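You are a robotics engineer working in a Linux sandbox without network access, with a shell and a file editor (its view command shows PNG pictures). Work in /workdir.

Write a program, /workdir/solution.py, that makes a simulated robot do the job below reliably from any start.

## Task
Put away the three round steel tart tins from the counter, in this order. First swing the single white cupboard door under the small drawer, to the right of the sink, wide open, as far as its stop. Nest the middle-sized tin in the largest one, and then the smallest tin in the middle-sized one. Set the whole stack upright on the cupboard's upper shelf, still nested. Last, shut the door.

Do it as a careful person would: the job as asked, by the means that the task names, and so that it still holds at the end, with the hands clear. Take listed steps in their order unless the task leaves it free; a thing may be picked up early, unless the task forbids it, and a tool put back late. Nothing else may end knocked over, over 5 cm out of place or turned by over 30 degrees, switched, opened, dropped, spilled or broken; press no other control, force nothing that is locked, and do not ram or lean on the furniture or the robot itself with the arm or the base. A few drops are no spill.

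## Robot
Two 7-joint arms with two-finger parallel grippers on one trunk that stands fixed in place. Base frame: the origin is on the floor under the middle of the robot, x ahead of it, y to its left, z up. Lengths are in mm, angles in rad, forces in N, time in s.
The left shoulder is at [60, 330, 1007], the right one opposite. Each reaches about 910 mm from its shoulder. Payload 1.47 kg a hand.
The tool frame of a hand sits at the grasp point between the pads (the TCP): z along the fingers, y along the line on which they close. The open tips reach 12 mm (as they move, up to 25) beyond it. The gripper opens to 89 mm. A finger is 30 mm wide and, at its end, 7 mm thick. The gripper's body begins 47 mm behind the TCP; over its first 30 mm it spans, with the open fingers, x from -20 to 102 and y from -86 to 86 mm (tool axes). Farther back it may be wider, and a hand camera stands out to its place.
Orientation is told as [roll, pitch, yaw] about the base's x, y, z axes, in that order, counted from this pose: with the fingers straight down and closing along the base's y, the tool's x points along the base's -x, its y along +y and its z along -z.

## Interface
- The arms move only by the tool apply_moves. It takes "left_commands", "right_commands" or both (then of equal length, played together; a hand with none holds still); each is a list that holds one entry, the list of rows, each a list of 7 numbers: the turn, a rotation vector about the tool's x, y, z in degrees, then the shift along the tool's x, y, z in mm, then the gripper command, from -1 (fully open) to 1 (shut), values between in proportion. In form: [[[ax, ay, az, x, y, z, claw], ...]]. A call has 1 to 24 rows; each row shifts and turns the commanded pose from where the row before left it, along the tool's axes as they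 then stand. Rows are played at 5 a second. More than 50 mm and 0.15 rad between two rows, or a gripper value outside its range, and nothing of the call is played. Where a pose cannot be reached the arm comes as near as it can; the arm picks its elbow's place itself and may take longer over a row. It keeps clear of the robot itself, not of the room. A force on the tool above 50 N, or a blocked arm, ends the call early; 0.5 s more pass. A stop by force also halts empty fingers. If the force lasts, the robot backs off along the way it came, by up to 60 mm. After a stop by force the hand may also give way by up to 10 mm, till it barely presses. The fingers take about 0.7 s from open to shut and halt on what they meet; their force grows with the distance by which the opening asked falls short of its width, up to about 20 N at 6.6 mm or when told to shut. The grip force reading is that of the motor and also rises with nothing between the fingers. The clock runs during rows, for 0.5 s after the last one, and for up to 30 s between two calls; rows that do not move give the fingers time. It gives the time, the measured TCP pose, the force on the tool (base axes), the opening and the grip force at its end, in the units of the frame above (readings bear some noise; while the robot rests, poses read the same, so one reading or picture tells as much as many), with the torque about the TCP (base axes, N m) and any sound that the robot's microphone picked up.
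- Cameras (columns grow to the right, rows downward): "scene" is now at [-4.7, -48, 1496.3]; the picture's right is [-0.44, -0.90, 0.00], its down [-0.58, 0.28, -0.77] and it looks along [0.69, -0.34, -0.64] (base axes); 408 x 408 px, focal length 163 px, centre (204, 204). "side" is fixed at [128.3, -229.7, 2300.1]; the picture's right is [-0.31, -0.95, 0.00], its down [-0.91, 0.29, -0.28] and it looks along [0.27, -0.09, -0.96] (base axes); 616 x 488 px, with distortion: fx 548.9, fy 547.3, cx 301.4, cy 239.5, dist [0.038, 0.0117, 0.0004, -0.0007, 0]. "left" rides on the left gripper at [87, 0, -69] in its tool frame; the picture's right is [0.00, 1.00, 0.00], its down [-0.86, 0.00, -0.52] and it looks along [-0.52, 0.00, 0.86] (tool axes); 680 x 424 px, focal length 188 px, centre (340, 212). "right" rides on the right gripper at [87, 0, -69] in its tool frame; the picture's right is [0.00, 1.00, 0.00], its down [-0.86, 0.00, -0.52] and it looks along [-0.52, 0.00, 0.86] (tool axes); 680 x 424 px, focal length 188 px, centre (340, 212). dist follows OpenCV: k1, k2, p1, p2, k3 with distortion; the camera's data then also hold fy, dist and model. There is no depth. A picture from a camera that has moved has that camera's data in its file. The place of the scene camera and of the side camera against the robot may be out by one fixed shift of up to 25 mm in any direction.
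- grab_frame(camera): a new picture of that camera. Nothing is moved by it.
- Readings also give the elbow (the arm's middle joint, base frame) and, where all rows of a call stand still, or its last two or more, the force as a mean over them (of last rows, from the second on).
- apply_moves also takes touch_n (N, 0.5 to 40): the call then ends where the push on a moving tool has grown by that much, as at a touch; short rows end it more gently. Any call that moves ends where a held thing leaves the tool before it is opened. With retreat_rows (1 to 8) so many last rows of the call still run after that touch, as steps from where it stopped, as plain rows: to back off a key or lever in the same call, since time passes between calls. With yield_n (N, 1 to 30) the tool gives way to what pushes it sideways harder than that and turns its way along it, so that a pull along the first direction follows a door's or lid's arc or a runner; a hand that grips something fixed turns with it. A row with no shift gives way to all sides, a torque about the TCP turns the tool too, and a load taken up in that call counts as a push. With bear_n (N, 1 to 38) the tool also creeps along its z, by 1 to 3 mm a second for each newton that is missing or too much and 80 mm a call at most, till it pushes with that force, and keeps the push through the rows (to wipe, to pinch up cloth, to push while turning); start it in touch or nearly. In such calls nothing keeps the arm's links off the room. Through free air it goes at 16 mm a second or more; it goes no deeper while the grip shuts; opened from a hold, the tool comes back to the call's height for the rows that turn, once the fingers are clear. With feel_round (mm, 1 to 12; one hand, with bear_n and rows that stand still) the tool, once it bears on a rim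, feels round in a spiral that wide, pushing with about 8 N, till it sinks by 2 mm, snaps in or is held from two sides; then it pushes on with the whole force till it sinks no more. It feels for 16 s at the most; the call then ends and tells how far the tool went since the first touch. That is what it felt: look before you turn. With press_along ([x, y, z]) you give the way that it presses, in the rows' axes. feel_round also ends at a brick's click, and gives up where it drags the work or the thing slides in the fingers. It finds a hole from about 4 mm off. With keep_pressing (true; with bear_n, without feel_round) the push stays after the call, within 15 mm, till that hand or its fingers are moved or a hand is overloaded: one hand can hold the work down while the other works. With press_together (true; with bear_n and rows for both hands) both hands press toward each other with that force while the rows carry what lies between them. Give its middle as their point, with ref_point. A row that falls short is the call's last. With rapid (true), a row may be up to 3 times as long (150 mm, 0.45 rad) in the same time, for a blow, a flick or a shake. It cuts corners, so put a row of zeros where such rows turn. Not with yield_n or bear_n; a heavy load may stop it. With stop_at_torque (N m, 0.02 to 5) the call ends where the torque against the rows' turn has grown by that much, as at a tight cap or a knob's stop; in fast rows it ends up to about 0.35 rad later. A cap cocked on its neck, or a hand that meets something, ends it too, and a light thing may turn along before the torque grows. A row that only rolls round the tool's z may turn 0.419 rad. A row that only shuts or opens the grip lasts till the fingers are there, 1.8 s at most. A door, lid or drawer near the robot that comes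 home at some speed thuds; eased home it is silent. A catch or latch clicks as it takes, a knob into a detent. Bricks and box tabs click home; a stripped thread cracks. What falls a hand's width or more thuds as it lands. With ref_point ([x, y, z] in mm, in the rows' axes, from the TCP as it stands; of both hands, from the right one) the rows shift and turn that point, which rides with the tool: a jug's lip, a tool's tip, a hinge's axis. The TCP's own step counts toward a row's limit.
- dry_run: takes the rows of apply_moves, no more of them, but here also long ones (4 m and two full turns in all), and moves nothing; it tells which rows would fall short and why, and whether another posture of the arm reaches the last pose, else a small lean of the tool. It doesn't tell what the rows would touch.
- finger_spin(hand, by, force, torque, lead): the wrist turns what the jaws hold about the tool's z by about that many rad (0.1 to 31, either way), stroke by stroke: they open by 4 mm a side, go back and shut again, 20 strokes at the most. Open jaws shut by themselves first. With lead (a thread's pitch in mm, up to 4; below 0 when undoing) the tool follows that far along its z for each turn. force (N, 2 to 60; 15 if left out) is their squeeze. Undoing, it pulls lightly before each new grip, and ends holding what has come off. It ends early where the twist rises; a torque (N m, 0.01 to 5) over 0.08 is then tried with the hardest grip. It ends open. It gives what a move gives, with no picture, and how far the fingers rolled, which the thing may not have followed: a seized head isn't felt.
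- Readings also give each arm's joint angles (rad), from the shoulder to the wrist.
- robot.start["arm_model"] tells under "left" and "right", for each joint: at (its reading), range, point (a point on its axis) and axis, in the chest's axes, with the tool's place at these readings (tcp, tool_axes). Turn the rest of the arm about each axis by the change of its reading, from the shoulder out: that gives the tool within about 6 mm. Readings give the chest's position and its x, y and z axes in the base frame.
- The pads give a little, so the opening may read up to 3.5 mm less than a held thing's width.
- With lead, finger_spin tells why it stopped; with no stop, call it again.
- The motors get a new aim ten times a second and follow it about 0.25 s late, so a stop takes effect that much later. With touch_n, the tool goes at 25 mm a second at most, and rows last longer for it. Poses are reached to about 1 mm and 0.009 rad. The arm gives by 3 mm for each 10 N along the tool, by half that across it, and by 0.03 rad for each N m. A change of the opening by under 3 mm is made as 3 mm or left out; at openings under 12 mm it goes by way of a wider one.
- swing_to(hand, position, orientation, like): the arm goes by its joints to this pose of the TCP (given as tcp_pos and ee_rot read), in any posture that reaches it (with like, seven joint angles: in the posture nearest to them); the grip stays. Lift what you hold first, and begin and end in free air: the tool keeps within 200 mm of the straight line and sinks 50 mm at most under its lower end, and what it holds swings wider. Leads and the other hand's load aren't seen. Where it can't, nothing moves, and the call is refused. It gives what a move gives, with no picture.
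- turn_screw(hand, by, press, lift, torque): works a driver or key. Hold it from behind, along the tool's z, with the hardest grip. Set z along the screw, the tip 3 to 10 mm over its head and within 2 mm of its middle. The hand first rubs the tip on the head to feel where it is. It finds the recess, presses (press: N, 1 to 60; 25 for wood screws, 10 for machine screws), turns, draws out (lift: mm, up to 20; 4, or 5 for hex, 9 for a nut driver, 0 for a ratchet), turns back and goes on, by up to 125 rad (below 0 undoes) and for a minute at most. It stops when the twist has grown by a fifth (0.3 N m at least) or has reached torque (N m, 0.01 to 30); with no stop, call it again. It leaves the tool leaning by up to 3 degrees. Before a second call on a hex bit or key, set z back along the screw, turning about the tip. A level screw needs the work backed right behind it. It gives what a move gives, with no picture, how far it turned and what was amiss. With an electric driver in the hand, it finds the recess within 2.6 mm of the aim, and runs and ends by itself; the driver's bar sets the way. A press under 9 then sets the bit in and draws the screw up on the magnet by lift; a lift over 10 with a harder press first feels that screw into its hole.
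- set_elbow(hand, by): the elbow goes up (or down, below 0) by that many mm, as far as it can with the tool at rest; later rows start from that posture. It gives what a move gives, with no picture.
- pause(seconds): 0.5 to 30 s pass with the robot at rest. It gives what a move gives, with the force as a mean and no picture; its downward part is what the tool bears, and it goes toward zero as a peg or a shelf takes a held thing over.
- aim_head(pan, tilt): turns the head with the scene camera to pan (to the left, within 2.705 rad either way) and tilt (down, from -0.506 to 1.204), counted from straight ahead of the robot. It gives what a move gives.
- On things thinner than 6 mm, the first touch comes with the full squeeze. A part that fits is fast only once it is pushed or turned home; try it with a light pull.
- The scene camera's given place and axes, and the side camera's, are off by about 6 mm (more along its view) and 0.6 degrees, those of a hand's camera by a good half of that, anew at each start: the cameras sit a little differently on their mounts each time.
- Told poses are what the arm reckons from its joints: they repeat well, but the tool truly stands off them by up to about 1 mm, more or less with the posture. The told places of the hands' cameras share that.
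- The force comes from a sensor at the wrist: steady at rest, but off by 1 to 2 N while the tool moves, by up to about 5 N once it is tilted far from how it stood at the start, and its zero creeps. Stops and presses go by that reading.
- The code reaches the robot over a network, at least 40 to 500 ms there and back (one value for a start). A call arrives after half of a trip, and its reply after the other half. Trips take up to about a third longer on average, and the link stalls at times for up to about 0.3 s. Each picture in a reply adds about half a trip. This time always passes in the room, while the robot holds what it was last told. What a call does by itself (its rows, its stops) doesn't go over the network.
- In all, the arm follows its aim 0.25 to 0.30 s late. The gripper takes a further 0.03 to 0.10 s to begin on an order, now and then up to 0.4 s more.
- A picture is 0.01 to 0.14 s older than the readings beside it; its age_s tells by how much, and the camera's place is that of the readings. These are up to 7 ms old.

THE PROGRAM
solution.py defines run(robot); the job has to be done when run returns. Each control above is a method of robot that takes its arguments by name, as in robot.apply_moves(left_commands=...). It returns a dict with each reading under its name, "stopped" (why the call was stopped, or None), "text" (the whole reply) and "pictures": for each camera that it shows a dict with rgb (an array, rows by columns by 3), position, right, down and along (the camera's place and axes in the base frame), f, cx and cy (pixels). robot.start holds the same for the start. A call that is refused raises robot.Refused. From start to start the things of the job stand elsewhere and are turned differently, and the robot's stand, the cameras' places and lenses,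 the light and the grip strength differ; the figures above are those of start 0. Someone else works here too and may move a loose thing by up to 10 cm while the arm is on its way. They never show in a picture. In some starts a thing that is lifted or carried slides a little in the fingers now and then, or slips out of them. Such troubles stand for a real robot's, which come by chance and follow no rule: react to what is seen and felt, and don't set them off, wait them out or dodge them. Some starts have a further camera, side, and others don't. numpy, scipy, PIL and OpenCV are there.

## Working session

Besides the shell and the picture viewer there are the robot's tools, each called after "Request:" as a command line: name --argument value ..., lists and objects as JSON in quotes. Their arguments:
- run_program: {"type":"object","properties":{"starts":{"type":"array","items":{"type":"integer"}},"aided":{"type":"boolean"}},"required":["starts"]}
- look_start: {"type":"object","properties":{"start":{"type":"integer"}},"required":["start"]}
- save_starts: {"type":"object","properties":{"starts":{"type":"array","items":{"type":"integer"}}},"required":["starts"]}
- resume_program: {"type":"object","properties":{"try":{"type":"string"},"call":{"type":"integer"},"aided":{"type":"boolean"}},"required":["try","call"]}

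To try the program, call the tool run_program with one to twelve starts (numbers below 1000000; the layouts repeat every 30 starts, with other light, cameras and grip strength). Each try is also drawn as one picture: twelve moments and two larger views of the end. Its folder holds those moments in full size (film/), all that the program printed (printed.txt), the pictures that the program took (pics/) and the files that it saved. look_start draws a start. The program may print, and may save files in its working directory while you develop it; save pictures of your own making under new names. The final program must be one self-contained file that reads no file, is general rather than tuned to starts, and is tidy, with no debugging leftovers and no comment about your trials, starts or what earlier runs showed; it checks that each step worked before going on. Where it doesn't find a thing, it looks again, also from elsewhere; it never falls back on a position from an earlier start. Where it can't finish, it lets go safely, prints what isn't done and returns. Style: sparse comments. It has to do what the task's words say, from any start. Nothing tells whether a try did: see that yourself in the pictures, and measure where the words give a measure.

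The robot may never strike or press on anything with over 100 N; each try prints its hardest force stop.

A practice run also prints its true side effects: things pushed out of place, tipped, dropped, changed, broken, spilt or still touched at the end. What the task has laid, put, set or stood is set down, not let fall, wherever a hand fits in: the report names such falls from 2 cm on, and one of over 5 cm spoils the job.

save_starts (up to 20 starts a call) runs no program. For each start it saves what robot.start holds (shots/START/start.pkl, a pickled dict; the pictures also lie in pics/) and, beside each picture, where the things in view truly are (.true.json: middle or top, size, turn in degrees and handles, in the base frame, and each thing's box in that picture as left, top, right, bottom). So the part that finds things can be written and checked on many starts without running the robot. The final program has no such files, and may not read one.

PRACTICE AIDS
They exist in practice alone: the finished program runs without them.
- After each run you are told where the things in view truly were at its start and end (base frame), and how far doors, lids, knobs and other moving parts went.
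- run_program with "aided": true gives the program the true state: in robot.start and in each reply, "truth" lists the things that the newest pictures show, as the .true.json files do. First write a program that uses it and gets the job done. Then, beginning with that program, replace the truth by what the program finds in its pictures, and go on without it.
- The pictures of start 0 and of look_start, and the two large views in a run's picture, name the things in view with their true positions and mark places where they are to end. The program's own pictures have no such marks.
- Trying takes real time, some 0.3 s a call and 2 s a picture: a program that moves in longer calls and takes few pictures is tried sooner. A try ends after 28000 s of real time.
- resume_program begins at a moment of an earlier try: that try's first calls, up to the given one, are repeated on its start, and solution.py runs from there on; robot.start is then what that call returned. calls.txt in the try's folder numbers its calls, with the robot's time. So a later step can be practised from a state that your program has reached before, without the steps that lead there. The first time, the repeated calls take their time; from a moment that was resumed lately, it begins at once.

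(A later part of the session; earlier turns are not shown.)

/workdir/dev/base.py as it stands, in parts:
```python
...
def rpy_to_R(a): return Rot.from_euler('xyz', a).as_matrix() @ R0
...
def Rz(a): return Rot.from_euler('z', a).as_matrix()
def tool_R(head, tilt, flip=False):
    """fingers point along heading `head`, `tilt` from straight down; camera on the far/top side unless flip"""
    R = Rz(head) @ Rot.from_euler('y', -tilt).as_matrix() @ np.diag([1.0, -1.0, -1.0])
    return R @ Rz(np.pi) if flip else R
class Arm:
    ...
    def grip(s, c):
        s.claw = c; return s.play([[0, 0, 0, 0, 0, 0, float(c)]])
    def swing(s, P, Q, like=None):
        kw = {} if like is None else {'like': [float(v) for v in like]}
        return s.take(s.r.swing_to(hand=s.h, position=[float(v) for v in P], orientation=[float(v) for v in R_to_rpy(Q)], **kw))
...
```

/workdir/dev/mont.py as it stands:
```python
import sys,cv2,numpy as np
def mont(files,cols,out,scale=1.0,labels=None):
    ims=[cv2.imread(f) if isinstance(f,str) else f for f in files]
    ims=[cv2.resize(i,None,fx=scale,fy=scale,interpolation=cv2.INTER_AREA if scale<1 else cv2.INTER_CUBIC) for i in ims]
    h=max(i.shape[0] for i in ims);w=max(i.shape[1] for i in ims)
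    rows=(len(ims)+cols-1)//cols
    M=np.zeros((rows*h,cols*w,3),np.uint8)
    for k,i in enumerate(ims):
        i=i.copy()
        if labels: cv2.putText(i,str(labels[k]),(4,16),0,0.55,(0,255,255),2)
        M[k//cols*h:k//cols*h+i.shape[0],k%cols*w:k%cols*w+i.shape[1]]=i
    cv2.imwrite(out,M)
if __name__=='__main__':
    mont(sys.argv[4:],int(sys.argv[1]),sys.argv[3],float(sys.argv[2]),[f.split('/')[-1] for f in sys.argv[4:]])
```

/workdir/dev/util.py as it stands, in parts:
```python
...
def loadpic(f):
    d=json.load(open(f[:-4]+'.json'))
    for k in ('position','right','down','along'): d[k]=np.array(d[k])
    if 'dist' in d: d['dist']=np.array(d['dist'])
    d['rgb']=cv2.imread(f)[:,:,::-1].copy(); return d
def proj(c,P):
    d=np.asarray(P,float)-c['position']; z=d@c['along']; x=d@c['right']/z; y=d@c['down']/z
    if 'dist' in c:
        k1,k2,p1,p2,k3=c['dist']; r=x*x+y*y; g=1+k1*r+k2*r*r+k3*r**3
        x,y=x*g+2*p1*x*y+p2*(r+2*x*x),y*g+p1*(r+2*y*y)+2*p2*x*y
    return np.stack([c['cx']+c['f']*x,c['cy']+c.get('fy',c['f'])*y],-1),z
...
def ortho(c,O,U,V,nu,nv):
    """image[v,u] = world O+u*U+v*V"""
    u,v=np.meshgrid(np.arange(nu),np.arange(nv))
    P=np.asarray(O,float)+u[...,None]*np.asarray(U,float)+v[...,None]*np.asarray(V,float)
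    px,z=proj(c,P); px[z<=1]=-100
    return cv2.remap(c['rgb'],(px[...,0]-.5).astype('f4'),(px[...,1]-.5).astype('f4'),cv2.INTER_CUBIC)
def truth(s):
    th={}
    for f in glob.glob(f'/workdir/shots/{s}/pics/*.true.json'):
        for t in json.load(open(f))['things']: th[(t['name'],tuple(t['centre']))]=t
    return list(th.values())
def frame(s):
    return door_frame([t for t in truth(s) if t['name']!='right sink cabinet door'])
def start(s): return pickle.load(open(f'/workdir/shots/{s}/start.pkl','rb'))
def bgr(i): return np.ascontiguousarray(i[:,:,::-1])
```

View /workdir/view/a.png

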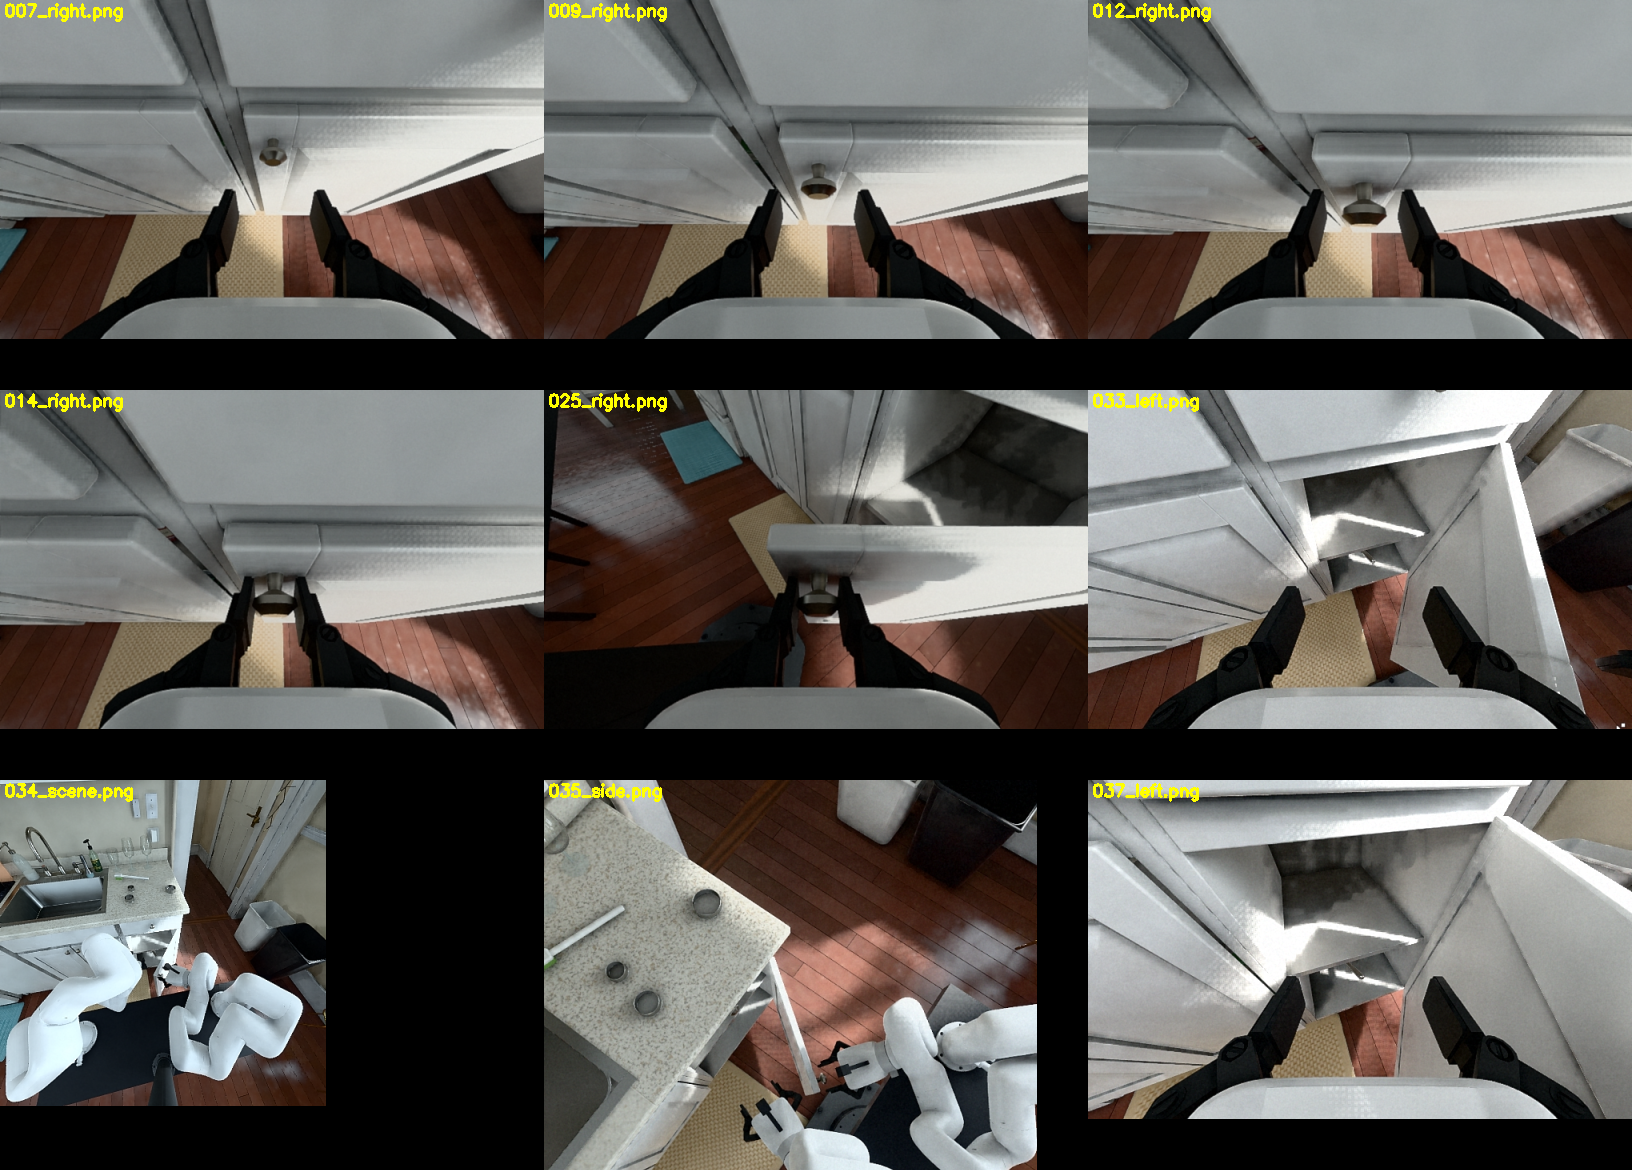

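```bash
cd /workdir; cat > /tmp/z.py <<'E'
from util import *
R='runs/004_start6/pics/'
O,th=frame(6); M=Rz(th)
def grid(c,org,U,V,ur,vr,sc,step=50):
    # plane org + a*U + b*V ; a from ur[0] to ur[1] left to right
    su=np.sign(ur[1]-ur[0]); sv=np.sign(vr[1]-vr[0]); U=np.array(U,float);V=np.array(V,float)
    nu=int(abs(ur[1]-ur[0])*sc); nv=int(abs(vr[1]-vr[0])*sc)
    im=bgr(ortho(c,np.array(org)+ur[0]*U+vr[0]*V,U*su/sc,V*sv/sc,nu,nv))
    ov=im.copy()
    for a in range(int(np.ceil(min(ur)/step))*step,max(ur),step):
        x=int(abs(a-ur[0])*sc); cv2.line(ov,(x,0),(x,nv),(0,255,0),1); cv2.putText(im,str(a),(x+2,12),0,.4,(0,0,255),1);cv2.putText(ov,str(a),(x+2,12),0,.4,(0,0,255),1)
    for b in range(int(np.ceil(min(vr)/step))*step,max(vr),step):
        y=int(abs(b-vr[0])*sc); cv2.line(ov,(0,y),(nu,y),(0,255,0),1); cv2.putText(im,str(b),(2,y-2),0,.4,(0,0,255),1);cv2.putText(ov,str(b),(2,y-2),0,.4,(0,0,255),1)
    return cv2.addWeighted(im,.65,ov,.35,0)
if __name__=='__main__':
    c=loadpic(R+'037_left.png'); d=loadpic(R+'033_left.png')
    out=[grid(c,O+[0,0,420],[0,1,0],[1,0,0],(450,-50),(400,-100),1.4),grid(d,O+[0,0,420],[0,1,0],[1,0,0],(450,-50),(400,-100),1.4),
     grid(c,O+[17,0,0],[0,1,0],[0,0,1],(450,-50),(800,300),1.4),grid(d,O+[17,0,0],[0,1,0],[0,0,1],(450,-50),(900,400),1.4)]
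    mont(out,2,'view/a.png')
E
cp /tmp/z.py dev/grid.py; ./py /tmp/z.py
```

```text
(no output)
```

View /workdir/view/a.png

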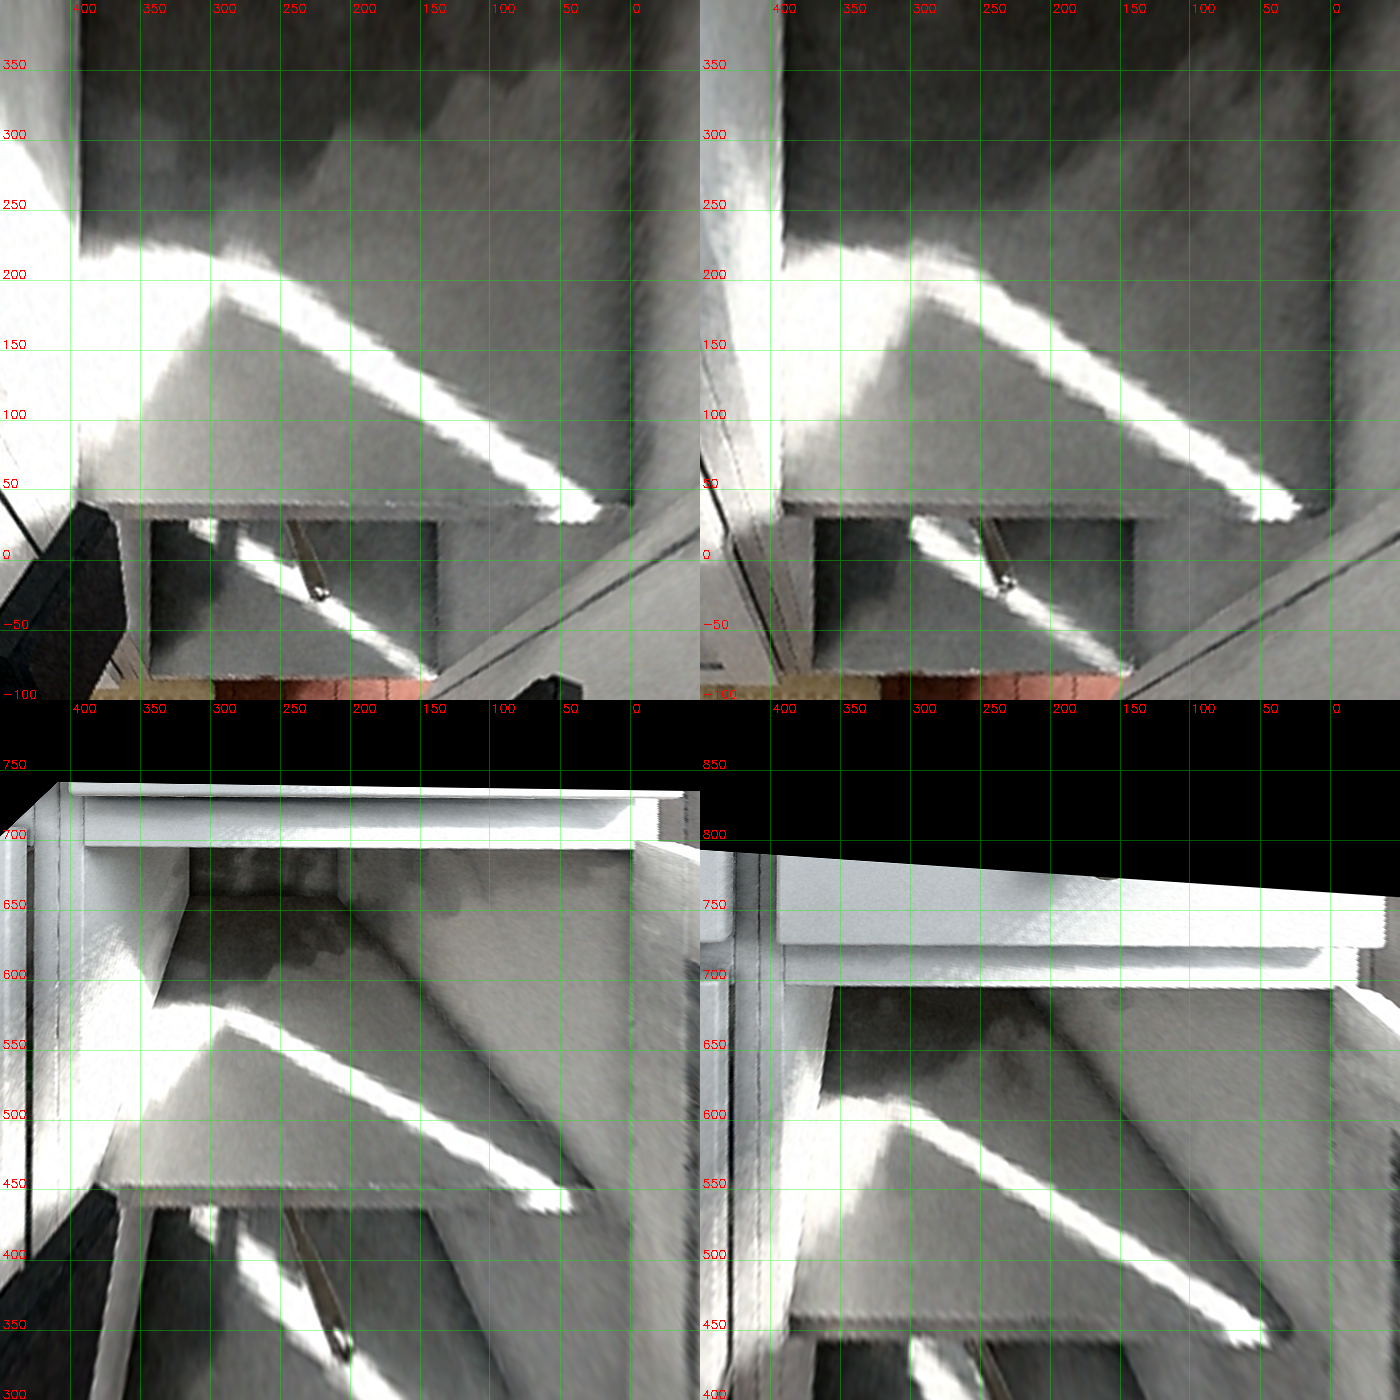

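```bash
cd /workdir; cat > dev/kin0.py <<'E'
import numpy as np
_DH = [(0, 0, 0), (0, -1, 0), (0, 1, 293), (52.5, 1, 0), (77.5, 1, 342.5), (0, 1, 0), (76, -1, 97)]
SIGN = {'right': np.ones(7), 'left': np.array([-1, 1, -1, 1, -1, 1, -1.0])}
SH = {'right': np.array([60, -330, 1007.0]), 'left': np.array([60, 330, 1007.0])}
def fk(hand, q):
    q = np.asarray(q, float) * SIGN[hand]
    T = np.eye(4); T[:3, 3] = SH[hand]; out = []
    for (a, s, d), t in zip(_DH, q):
        ca = 1 - abs(s); c, sn = np.cos(t), np.sin(t)
        T = T @ np.array([[c, -sn, 0, a], [sn * ca, c * ca, -s, -s * d], [sn * s, c * s, ca, ca * d], [0, 0, 0, 1]]); out.append(T)
    return out
E
cat > /tmp/z.py <<'E'
from util import *
from kin0 import *
for s in (0,1,2,7):
    d=start(s)
    for h in ('left','right'):
        T=fk(h,d['arm_model'][h]['at']); E=T[6]
        print(h,T[3][:3,3]-d[h+'_elbow'],E[:3,:3].T@(np.array(d[h+'_tcp_pos'])-E[:3,3]),(E[:3,:3].T@rpy_to_R(d[h+'_ee_rot'])).round(3).tolist())
    c=d['pictures']['right'];R=rpy_to_R(d['right_ee_rot']);print('cam',R.T@(c['position']-d['right_tcp_pos']),R.T@c['along'],R.T@c['right'])
# plate
from grid import grid
out=[]
for s,cn in ((0,'right'),(0,'left'),(24,'side'),(6,'scene')):
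    out.append(grid(start(s)['pictures'][cn],[0,0,740],[0,1,0],[1,0,0],(600,-600),(350,-300),0.65))
mont(out,2,'view/a.png')
E
./py /tmp/z.py
```

```text
left [-0.06 -0.22 -0.01] [  30.69   44.85 -116.25] [[0.911, -0.118, -0.396], [-0.126, 0.834, -0.538], [0.394, 0.539, 0.744]]
right [-0.32 -0.04 -0.35] [110.3   15.55 348.78] [[0.885, -0.254, 0.39], [0.083, 0.911, 0.405], [-0.458, -0.326, 0.827]]
cam [ 86.5    1.04 -68.6 ] [-0.52  0.    0.86] [0. 1. 0.]
left [ 0.36 -0.24  0.2 ] [ -8.94  -9.49 112.58] [[0.998, -0.001, -0.06], [-0.002, 0.998, -0.064], [0.06, 0.064, 0.996]]
right [-0.24  0.58 -0.59] [206.31  75.9  401.66] [[0.802, -0.373, 0.467], [0.075, 0.838, 0.54], [-0.593, -0.398, 0.7]]
cam [ 86.2  -1.  -68.9] [-0.52  0.    0.86] [0. 1. 0.]
left [-0.48  0.14  0.08] [144.68 -59.3  363.47] [[0.889, 0.258, 0.378], [-0.068, 0.891, -0.449], [-0.453, 0.373, 0.81]]
right [-0.31  0.01  0.11] [-17.97  19.27  52.74] [[0.989, 0.01, -0.146], [0.015, 0.986, 0.168], [0.145, -0.168, 0.975]]
cam [ 86.97  -1.22 -68.51] [-0.52 -0.    0.86] [0. 1. 0.]
left [0.33 0.41 0.6 ] [ 82.55  23.42 311.55] [[0.955, -0.202, 0.216], [0.104, 0.914, 0.393], [-0.277, -0.353, 0.894]]
right [-0.   -0.14  0.4 ] [  7.56  -7.5  -12.63] [[0.958, 0.048, -0.283], [0.045, 0.949, 0.312], [0.284, -0.312, 0.907]]
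cam [ 86.13   0.88 -68.53] [-0.52 -0.    0.86] [-0.  1.  0.]
```

View /workdir/view/a.png

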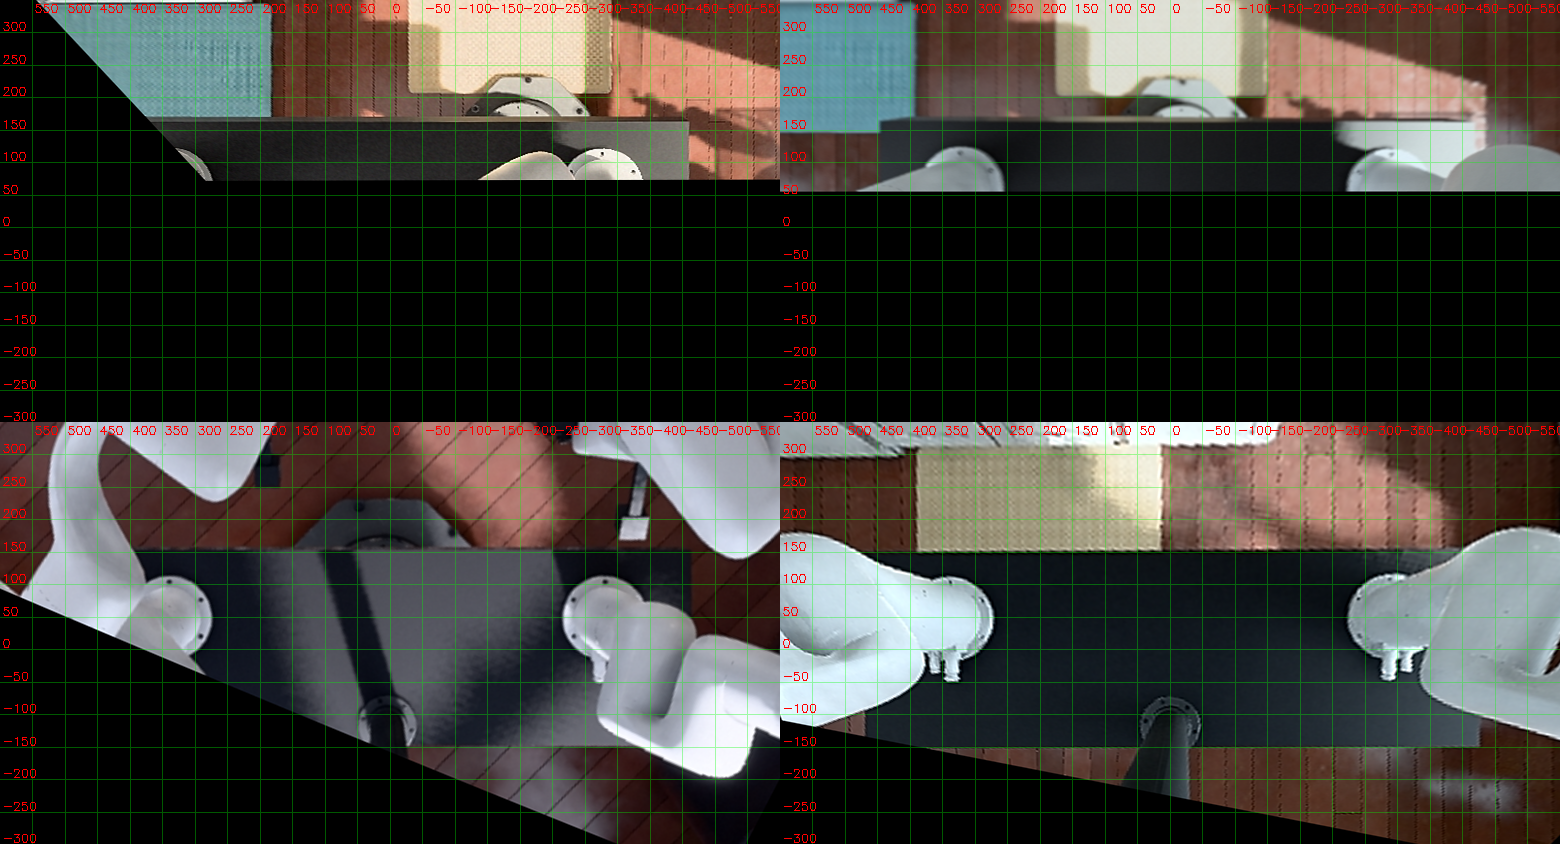

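Request:
save_starts --starts '[47,48,54,57,77,32,62,92]'

```text
shots/47: start.pkl, pics/000_scene.true.json, pics/000_right.true.json, pics/000_left.true.json, pics/000_side.true.json
shots/48: start.pkl, pics/000_scene.true.json, pics/000_right.true.json, pics/000_left.true.json, pics/000_side.true.json
shots/54: start.pkl, pics/000_scene.true.json, pics/000_right.true.json, pics/000_left.true.json, pics/000_side.true.json
shots/57: start.pkl, pics/000_scene.true.json, pics/000_right.true.json, pics/000_left.true.json, pics/000_side.true.json
shots/77: start.pkl, pics/000_scene.true.json, pics/000_right.true.json, pics/000_left.true.json, pics/000_side.true.json
shots/32: start.pkl, pics/000_scene.true.json, pics/000_right.true.json, pics/000_left.true.json, pics/000_side.true.json
shots/62: start.pkl, pics/000_scene.true.json, pics/000_right.true.json, pics/000_left.true.json, pics/000_side.true.json
shots/92: start.pkl, pics/000_scene.true.json, pics/000_right.true.json, pics/000_left.true.json, pics/000_side.true.json
```

```bash
cd /workdir; cat > /tmp/z.py <<'E'
from util import *
from kin0 import *
d=start(0)
for h in ('left','right'):
    m=d['arm_model'][h];T=fk(h,m['at'])
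    for i in range(7): print(h,i,T[i][:3,2],m['axis'][i],T[i][:3,3]-[0,0,1007],m['point'][i])
for s in (17,47,77,18,48,24,54,27,57,2,32,62,92):
    O,th=frame(s); M=Rz(th); d=start(s);print(s,np.degrees(th),M.T@(-O), [ (M.T@(np.array(t['centre'])-O))[:2].round() for t in sorted([t for t in truth(s) if 'tart' in t['name']],key=lambda t:-t['size'][0])],d['right_tcp_pos'],list(d['pictures']))
E
./py /tmp/z.py
```

```text
left 0 [0. 0. 1.] [0.0, 0.0, -1.0] [ 60. 330.   0.] [60.0, 330.0, 0.0]
left 1 [0.69 0.72 0.  ] [0.6904, 0.7235, 0.0] [ 60. 330.   0.] [60.0, 330.0, 0.0]
left 2 [ 0.02 -0.02  1.  ] [-0.0244, 0.0233, -0.9994] [ 67.14 323.19 292.83] [67.1, 323.2, 292.8]
left 3 [-0.81 -0.59  0.01] [0.808, 0.5891, -0.006] [ 98.04 280.78 291.09] [98.0, 280.8, 291.1]
left 4 [ 0.54 -0.75 -0.39] [-0.5584, 0.7626, -0.3264] [301.42   1.21 229.52] [274.8, 40.3, 476.1]
left 5 [0.81 0.59 0.  ] [0.8067, 0.5909, 0.0005] [301.42   1.21 229.52] [274.8, 40.3, 476.1]
left 6 [-0.39  0.54 -0.75] [-0.0011, 0.0006, 1.0] [296.73   7.77 106.56] [319.8, -21.1, 379.2]
right 0 [0. 0. 1.] [0.0, 0.0, 1.0] [  60. -330.    0.] [60.0, -330.0, 0.0]
right 1 [0.87 0.49 0.  ] [0.8732, 0.4873, 0.0] [  60. -330.    0.] [60.0, -330.0, 0.0]
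right 2 [-0.32  0.58  0.75] [-0.3228, 0.5784, 0.7491] [ -34.59 -160.54  219.51] [-34.6, -160.5, 219.5]
right 3 [-0.62 -0.73  0.29] [0.6238, 0.7253, -0.2913] [   2.78 -180.14  250.75] [2.8, -180.1, 250.7]
right 4 [ 0.58 -0.18  0.8 ] [0.7765, -0.5327, 0.3366] [ 160.19 -189.55  564.5 ] [261.9, -328.8, 435.4]
right 5 [ 0.43  0.89 -0.11] [0.5661, 0.8243, -0.0017] [ 160.19 -189.55  564.5 ] [261.9, -328.8, 435.4]
right 6 [ 0.46 -0.33 -0.83] [0.0008, -0.0026, -1.0] [ 263.71 -244.36  526.24] [324.6, -372.0, 338.6]
17 -45.0 [-599.63 -192.33    0.  ] [array([47., 64.]), array([197.,  68.]), array([ 97., 295.])] [403.9, -279.7, 1193.3] ['scene', 'right', 'left', 'side']
47 -45.0 [-599.63 -192.33    0.  ] [array([47., 64.]), array([197.,  68.]), array([ 97., 295.])] [314.0, -234.5, 1162.3] ['scene', 'right', 'left', 'side']
77 -45.0 [-599.63 -192.33    0.  ] [array([47., 64.]), array([197.,  68.]), array([ 97., 295.])] [321.5, -223.8, 1224.6] ['scene', 'right', 'left', 'side']
18 -45.0 [-550.13  -91.92    0.  ] [array([119., 211.]), array([307.,  89.]), array([ 54., 393.])] [339.6, -313.9, 1170.2] ['scene', 'right', 'left', 'side']
48 -45.0 [-550.13  -91.92    0.  ] [array([119., 211.]), array([307.,  89.]), array([ 54., 393.])] [318.7, -227.3, 1165.0] ['scene', 'right', 'left', 'side']
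24 -45.0 [-499.92 -191.63    0.  ] [array([37., 65.]), array([162., 122.]), array([ 47., 228.])] [324.5, -220.1, 1244.1] ['scene', 'right', 'left', 'side']
54 -45.0 [-499.92 -191.63    0.  ] [array([37., 65.]), array([162., 122.]), array([ 47., 228.])] [331.8, -207.8, 1239.7] ['scene', 'right', 'left', 'side']
27 -90.0 [-550. -242.    0.] [array([ 29., 401.]), array([195.,  76.]), array([151., 322.])] [357.0, -524.8, 1172.9] ['scene', 'right', 'left', 'side']
57 -90.0 [-550. -242.    0.] [array([ 29., 401.]), array([195.,  76.]), array([151., 322.])] [391.1, -481.7, 1245.6] ['scene', 'right', 'left', 'side']
2 0.0 [-600. -192.    0.] [array([ 21., 211.]), array([37., 65.]), array([129., 123.])] [389.1, 45.2, 1127.7] ['scene', 'right', 'left', 'side']
32 0.0 [-600. -192.    0.] [array([ 21., 211.]), array([37., 65.]), array([129., 123.])] [318.2, 34.8, 1208.5] ['scene', 'right', 'left', 'side']
62 0.0 [-600. -192.    0.] [array([ 21., 211.]), array([37., 65.]), array([129., 123.])] [391.1, 9.9, 1175.5] ['scene', 'right', 'left', 'side']
92 0.0 [-600. -192.    0.] [array([ 21., 211.]), array([37., 65.]), array([129., 123.])] [316.9, 46.6, 1201.3] ['scene', 'right', 'left', 'side']
```

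```bash
cd /workdir; sed -i 's/    q = np.asarray(q, float) \* SIGN\[hand\]/    q = np.asarray(q, float) * SIGN[hand]; q[3] = np.pi - q[3]/' dev/kin0.py
cat > /tmp/z.py <<'E'
from util import *
from kin0 import *
for s in (0,1,2):
    d=start(s)
    for h in ('left','right'):
        T=fk(h,d['arm_model'][h]['at']); E=T[6]
        print(h,T[3][:3,3]-d[h+'_elbow'],E[:3,:3].T@(np.array(d[h+'_tcp_pos'])-E[:3,3]),(E[:3,:3].T@rpy_to_R(d[h+'_ee_rot'])).round(3).tolist())
E
./py /tmp/z.py
```

```text
left [-0.06 -0.22 -0.01] [  0.08  -0.02 149.84] [[1.0, -0.001, -0.001], [0.001, 1.0, 0.001], [0.001, -0.001, 1.0]]
right [-0.32 -0.04 -0.35] [ -0.07   0.02 149.86] [[1.0, 0.0, 0.001], [-0.0, 1.0, 0.0], [-0.001, -0.0, 1.0]]
left [ 0.36 -0.24  0.2 ] [  0.17   0.1  149.83] [[1.0, 0.0, 0.0], [-0.0, 1.0, 0.0], [-0.0, -0.0, 1.0]]
right [-0.24  0.58 -0.59] [  0.06   0.07 150.04] [[1.0, 0.0, 0.001], [-0.0, 1.0, 0.001], [-0.001, -0.001, 1.0]]
left [-0.48  0.14  0.08] [  0.13   0.03 149.77] [[1.0, 0.001, -0.001], [-0.001, 1.0, -0.0], [0.001, 0.0, 1.0]]
right [-0.31  0.01  0.11] [ -0.17   0.1  149.66] [[1.0, -0.0, -0.0], [0.0, 1.0, -0.0], [0.0, 0.0, 1.0]]
```

```bash
cd /workdir; cat > dev/e3.py <<'E'
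def run(robot):
    rng = np.random.default_rng(1)
    a = Arm(robot, 'right'); b = Arm(robot, 'left')
    log = []
    views = [([300, 150, 1420], tool_R(-1.57, 0.95)), ([450, 100, 1300], tool_R(-1.9, 1.2)), ([200, 130, 1450], tool_R(-1.3, 1.1))]
    a.swing([350, -500, 1100], tool_R(-0.5, 0.3))
    robot.aim_head(pan=-1.0, tilt=1.05)
    for P, Q in views:
        try: b.swing(P, Q)
        except robot.Refused as e: print('refused', e); continue
        n = 0
        while n < 22:
            q = rng.uniform([-1.6, 0.9, -3, 0.3, -3, -1.5, -3], [0.0, 1.9, 3, 2.2, 3, 2.0, 3])
            T = fk('right', q); tcp = T[6][:3, 3] + 150 * T[6][:3, 2]
            pts = np.array([t[:3, 3] for t in T[2:]] + [tcp])
            if pts[:, 2].min() < 860 or pts[:, 2].max() > 1130 or pts[:, 1].max() > -250 or pts[:, 1].min() < -850 or pts[:, 0].min() < 100: continue
            try: rep = a.swing(tcp, T[6][:3, :3], like=q)
            except robot.Refused as e: print('refused', str(e)[:100]); continue
            n += 1
            if n % 4 == 0: rep = a.grip(-a.claw)
            print(q, a.q, rep['time_s'], rep['stopped'])
            pics = {c: robot.grab_frame(camera=c)['pictures'][c] for c in ('left', 'scene')}
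            log.append((a.q, a.p, a.R, a.claw, pics))
    pickle.dump(log, open('carve.pkl', 'wb'))
E
cat dev/base.py dev/kin0.py dev/e3.py > solution.py
```

```text
(no output)
```

Request:
run_program --starts '[2]'

```text
start 2: the program ran to its end; ended at 384 s after 225 calls; force stops 0; side effects: none; picture: runs/006_start2/film.png
truly, at the start (base frame, mm): pan cabinet door middle [609.0, 386.0, 413.0], turned to 0.0 degrees (shut 0.0, open 105.0); tart mold middle [637.0, 257.0, 926.0], turned 49.0 degrees; tart mold middle [621.0, 403.0, 926.0], turned -28.0 degrees; tart mold middle [729.0, 315.0, 926.0], turned -95.0 degrees
truly, at the end (base frame, mm): pan cabinet door middle [609.0, 386.0, 413.0], turned to 0.0 degrees (shut 0.0, open 105.0); tart mold middle [637.0, 257.0, 926.0], turned 49.0 degrees; tart mold middle [621.0, 403.0, 926.0], turned -28.0 degrees; tart mold middle [729.0, 315.0, 926.0], turned -95.0 degrees
truly, parts that move: pan cabinet door turns from 0 (shut) to 105 (open) degrees: 0 at the start, 0 to 0 on the way, 0 at the end
9  1.69  0.88  0.96 -0.63  0.73] [-1.    1.57  1.63  0.9   0.97 -0.61  0.79] 259.9 None
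[-0.6   1.4   1.05  0.36  0.37  0.88  2.56] [-0.63  1.37  1.03  0.42  0.4   0.85  2.54] 263.3 None
[-0.5   1.85 -2.22  1.34  0.37 -1.29  2.57] [-0.43  1.18 -1.13  1.34 -0.37 -1.29  1.72] 270.5 None
[-0.67  1.71  1.84  0.38 -1.05 -0.26 -1.97] [-0.92  1.21  0.85  0.77  2.73  0.35  1.61] 275.5 None
[-0.75  1.45  1.24  1.3  -0.31 -1.08  1.04] [ 0.38  0.83 -0.81  1.59 -2.72  0.86 -0.81] 283.3 None
[-0.54  1.32  0.76  0.49 -2.31 -0.98  0.29] [-0.53  1.29  0.63  0.52 -2.16 -0.99  0.24] 289.9 None
[-0.48  1.52  1.07  0.65  2.56  0.59 -1.34] [-0.48  1.52  1.06  0.65  2.57  0.59 -1.33] 296.7 None
[-0.48  1.15  0.04  1.3   0.17 -0.8   2.27] [-0.51  1.16  0.1   1.3   0.17 -0.8   2.21] 302.2 None
[-1.03  1.43  1.29  0.83 -0.33  0.54 -1.01] [-1.03  1.43  1.29  0.82 -0.32  0.54 -1.01] 307.3 None
[-0.72  1.89  2.26  0.8  -2.31  0.02  0.62] [-0.84  1.48  1.31  0.99 -0.76 -0.43  0.01] 311.7 None
[-0.41  1.34 -0.41  0.69  0.49 -0.11 -1.71] [-0.41  1.34 -0.41  0.69  0.41 -0.11 -1.63] 315.1 None
[-1.04  1.49  1.55  1.1   0.4  -0.98 -2.98] [-1.04  1.42  1.41  1.13  0.47 -0.95 -2.88] 318.8 None
refused it found no way there; nothing moved
[-0.89  1.22  0.97  0.91  1.3  -0.59 -1.24] [-0.87  1.19  0.9   0.91  1.35 -0.55 -1.23] 322.4 None
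[-0.25  1.43  0.17  0.69  1.06 -1.24 -1.21] [ 0.57  1.59 -1.51  1.66 -0.69  0.21  2.03] 329.1 None
[-0.04  1.57 -1.28  0.54 -2.72  1.01 -1.67] [-0.03  1.59 -1.36  0.54 -2.65  0.99 -1.65] 334.8 None
[-1.29  1.39  1.15  1.36 -1.43 -0.49  1.26] [-1.28  1.36  1.12  1.37 -1.39 -0.52  1.25] 340.7 None
[-0.44  1.27 -0.05  0.93  0.7  -1.49  0.41] [-0.44  1.27 -0.06  0.93  0.7  -1.49  0.41] 344.8 None
[-0.69  1.63  1.69  0.49  0.06  1.84 -0.8 ] [-0.71  1.6   1.57  0.53  0.17  1.83 -0.83] 351.7 None
[-0.91  1.36  1.29  1.8   0.05 -0.5   2.81] [-0.91  1.36  1.29  1.8   0.05 -0.5   2.81] 357.2 None
refused it found no way there; nothing moved
[-0.1   1.51 -1.83  0.57 -0.19 -1.47  0.19] [-0.1   1.48 -1.71  0.55 -0.3  -1.46  0.16] 362.6 None
[-0.04  1.5  -1.11  0.31 -1.14  0.4   0.85] [-0.02  1.51 -1.25  0.33 -0.99  0.37  0.84] 366.3 None
refused it found no way there; nothing moved
[-0.63  1.76 -2.04  0.47 -1.92  1.74 -0.36] [-0.56  1.61 -1.42  0.57 -2.55  1.9  -0.43] 371.4 None
[-1.27  1.33  1.64  1.91  2.27 -0.91 -1.13] [-1.27  1.35  1.65  1.92  2.25 -0.92 -1.11] 379.2 None
[-1.31  1.34  1.2   2.08  2.49  1.18 -0.94] [-0.94  0.81  0.79  2.14  2.81  1.46 -0.5 ] 383.4 None
```

```bash
cd /workdir; ls runs/006_start2 | head; cat > /tmp/z.py <<'E'
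from util import *
from kin0 import *
L=pickle.load(open(glob.glob('runs/006_start2/**/carve.pkl',recursive=True)[0],'rb'))
ims=[]
for i in (1,8,25,30,47,55):
    q,p,R,cl,pics=L[i]; c=pics['left']; im=bgr(c['rgb']); T=fk('right',q)
    px,z=proj(c,np.array([t[:3,3] for t in T]+[p]))
    for u in px: cv2.circle(im,tuple(int(v) for v in u),2,(0,255,0),-1)
    ims.append(im)
mont(ims,3,'view/a.png',0.8)
E
./py /tmp/z.py
```

```text
calls.txt
carve.pkl
film
film.png
pics
printed.txt
solution.py
```

View /workdir/view/a.png

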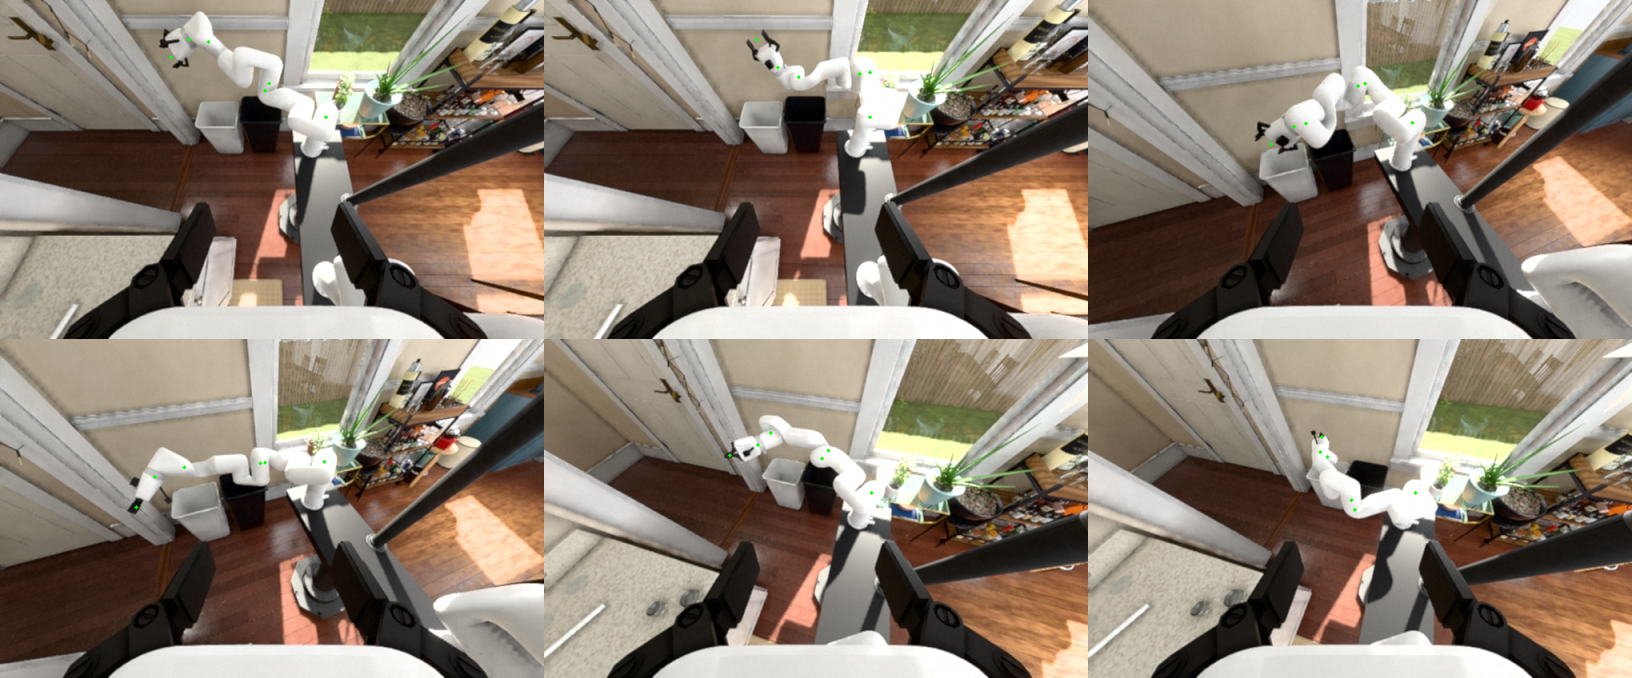

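```bash
cd /workdir; cat > dev/carve.py <<'E'
from util import *
from kin0 import *
from scipy.optimize import minimize
L=pickle.load(open('runs/006_start2/carve.pkl','rb'))
V=[]
for cam,groups in (('left',[range(0,22),range(22,44),range(44,66)]),('scene',[range(0,22),range(22,44),range(44,66)])):
    for g in groups:
        st=np.array([L[i][4][cam]['rgb'] for i in g]).astype('f4')
        # exposure normalise
        med=np.median(st,0)
        for k in range(len(st)): st[k]*=np.median((med+5)/(st[k]+5),axis=(0,1))
        # background: the most saturated quartile resists the white arm
        med=np.median(st,0)
        sat=(med.max(2)-med.min(2))/(med.max(2)+8)
        for k,i in enumerate(g):
            im=st[k]; s=(im.max(2)-im.min(2))/(im.max(2)+8)
            diff=np.abs(im-med).max(2)
            bg=((s>0.16)&(im.max(2)>45))|((diff<12)&(med.max(2)<170)&(med.max(2)>55))
            if cam=='left': bg[240:,:]&=(s[240:]>0.3)
            V.append((cam,fk('right',L[i][0]),dict(L[i][4][cam]),bg,L[i][3]))
mont([(V[i][3][...,None]*np.ones(3)*255).astype('u1') for i in (1,30,70,100)]+[bgr(V[i][2]['rgb']) for i in (70,100)],3,'view/b.png',0.6)
B=[((-80,80),(-80,150),(-130,80)),((-80,80),(-230,80),(-20,180)),((-70,130),(-150,70),(-130,70)),((-70,150),(-220,70),(-70,160)),((-70,70),(-80,130),(-220,60)),((-70,140),(-70,110),(-80,110)),((-80,140),(-110,110),(-40,190))]
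def carve(j,step,cams,shift=np.zeros(3)):
    G=np.stack(np.meshgrid(*[np.arange(a,b+.1,step) for a,b in B[j]],indexing='ij'),-1)
    n=np.zeros(G.shape[:3]);m=np.zeros(G.shape[:3])
    for cam,T,c,bg,cl in V:
        if cam not in cams: continue
        if j==6 and cl>0: continue
        P=G@T[j][:3,:3].T+T[j][:3,3]-(shift if cam=='scene' else 0)
        px,z=proj(c,P); u=np.floor(px[...,0]).astype(int);v=np.floor(px[...,1]).astype(int)
        ok=(z>50)&(u>=0)&(v>=0)&(u<bg.shape[1])&(v<bg.shape[0])
        n+=ok; m+=ok&bg[v.clip(0,bg.shape[0]-1),u.clip(0,bg.shape[1]-1)]
    return G,m/np.maximum(n,1)
sol=[]
for j in (2,3,4,5):
    G,f=carve(j,8,('left',)); sol.append((j,G[f<0.04]))
def cost(sh):
    tot=0
    for cam,T,c,bg,cl in V:
        if cam!='scene': continue
        for j,G in sol:
            px,z=proj(c,G@T[j][:3,:3].T+T[j][:3,3]-sh)
            tot+=cv2.remap(bg.astype('f4'),(px[:,0,None]-.5).astype('f4'),(px[:,1,None]-.5).astype('f4'),1).sum()
    return tot
r=minimize(cost,np.zeros(3),method='Nelder-Mead',options=dict(initial_simplex=np.vstack([np.zeros(3),10*np.eye(3)]),xatol=.5,fatol=5));print(r.x,r.fun,cost(np.zeros(3)))
out=[];VOX=[]
for j in range(7):
    G,f=carve(j,4,('left','scene'),r.x); VOX.append((G,f))
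    for ax,(a,b) in ((2,(0,1)),(1,(0,2)),(0,(1,2))):
        im=(255*np.clip(1-f.min(ax)/0.15,0,1)).astype('u1').T[::-1]
        im=cv2.cvtColor(cv2.resize(im,None,fx=4,fy=4,interpolation=0),8)
        a0=B[j][a][0];b1=B[j][b][0]+4*(f.shape[b]-1)
        for t in range(-200,200,50):
            cv2.line(im,(t-a0+2,0),(t-a0+2,400),(0,0,255) if t==0 else (0,160,0),1); cv2.line(im,(0,b1-t+2),(400,b1-t+2),(0,0,255) if t==0 else (0,160,0),1)
        cv2.putText(im,f"L{j+1} {'xyz'[a]}{'xyz'[b]}",(2,12),0,.45,(0,255,255),1); out.append(im)
pickle.dump(VOX,open('dev/vox.pkl','wb'))
mont(out,6,'view/a.png',0.95)
E
time ./py dev/carve.py
```

```text
[ 4.98  5.08 -8.27] 8408.8701171875 16070.562
real	0m23.567s
user	0m22.890s
sys	0m0.820s
```

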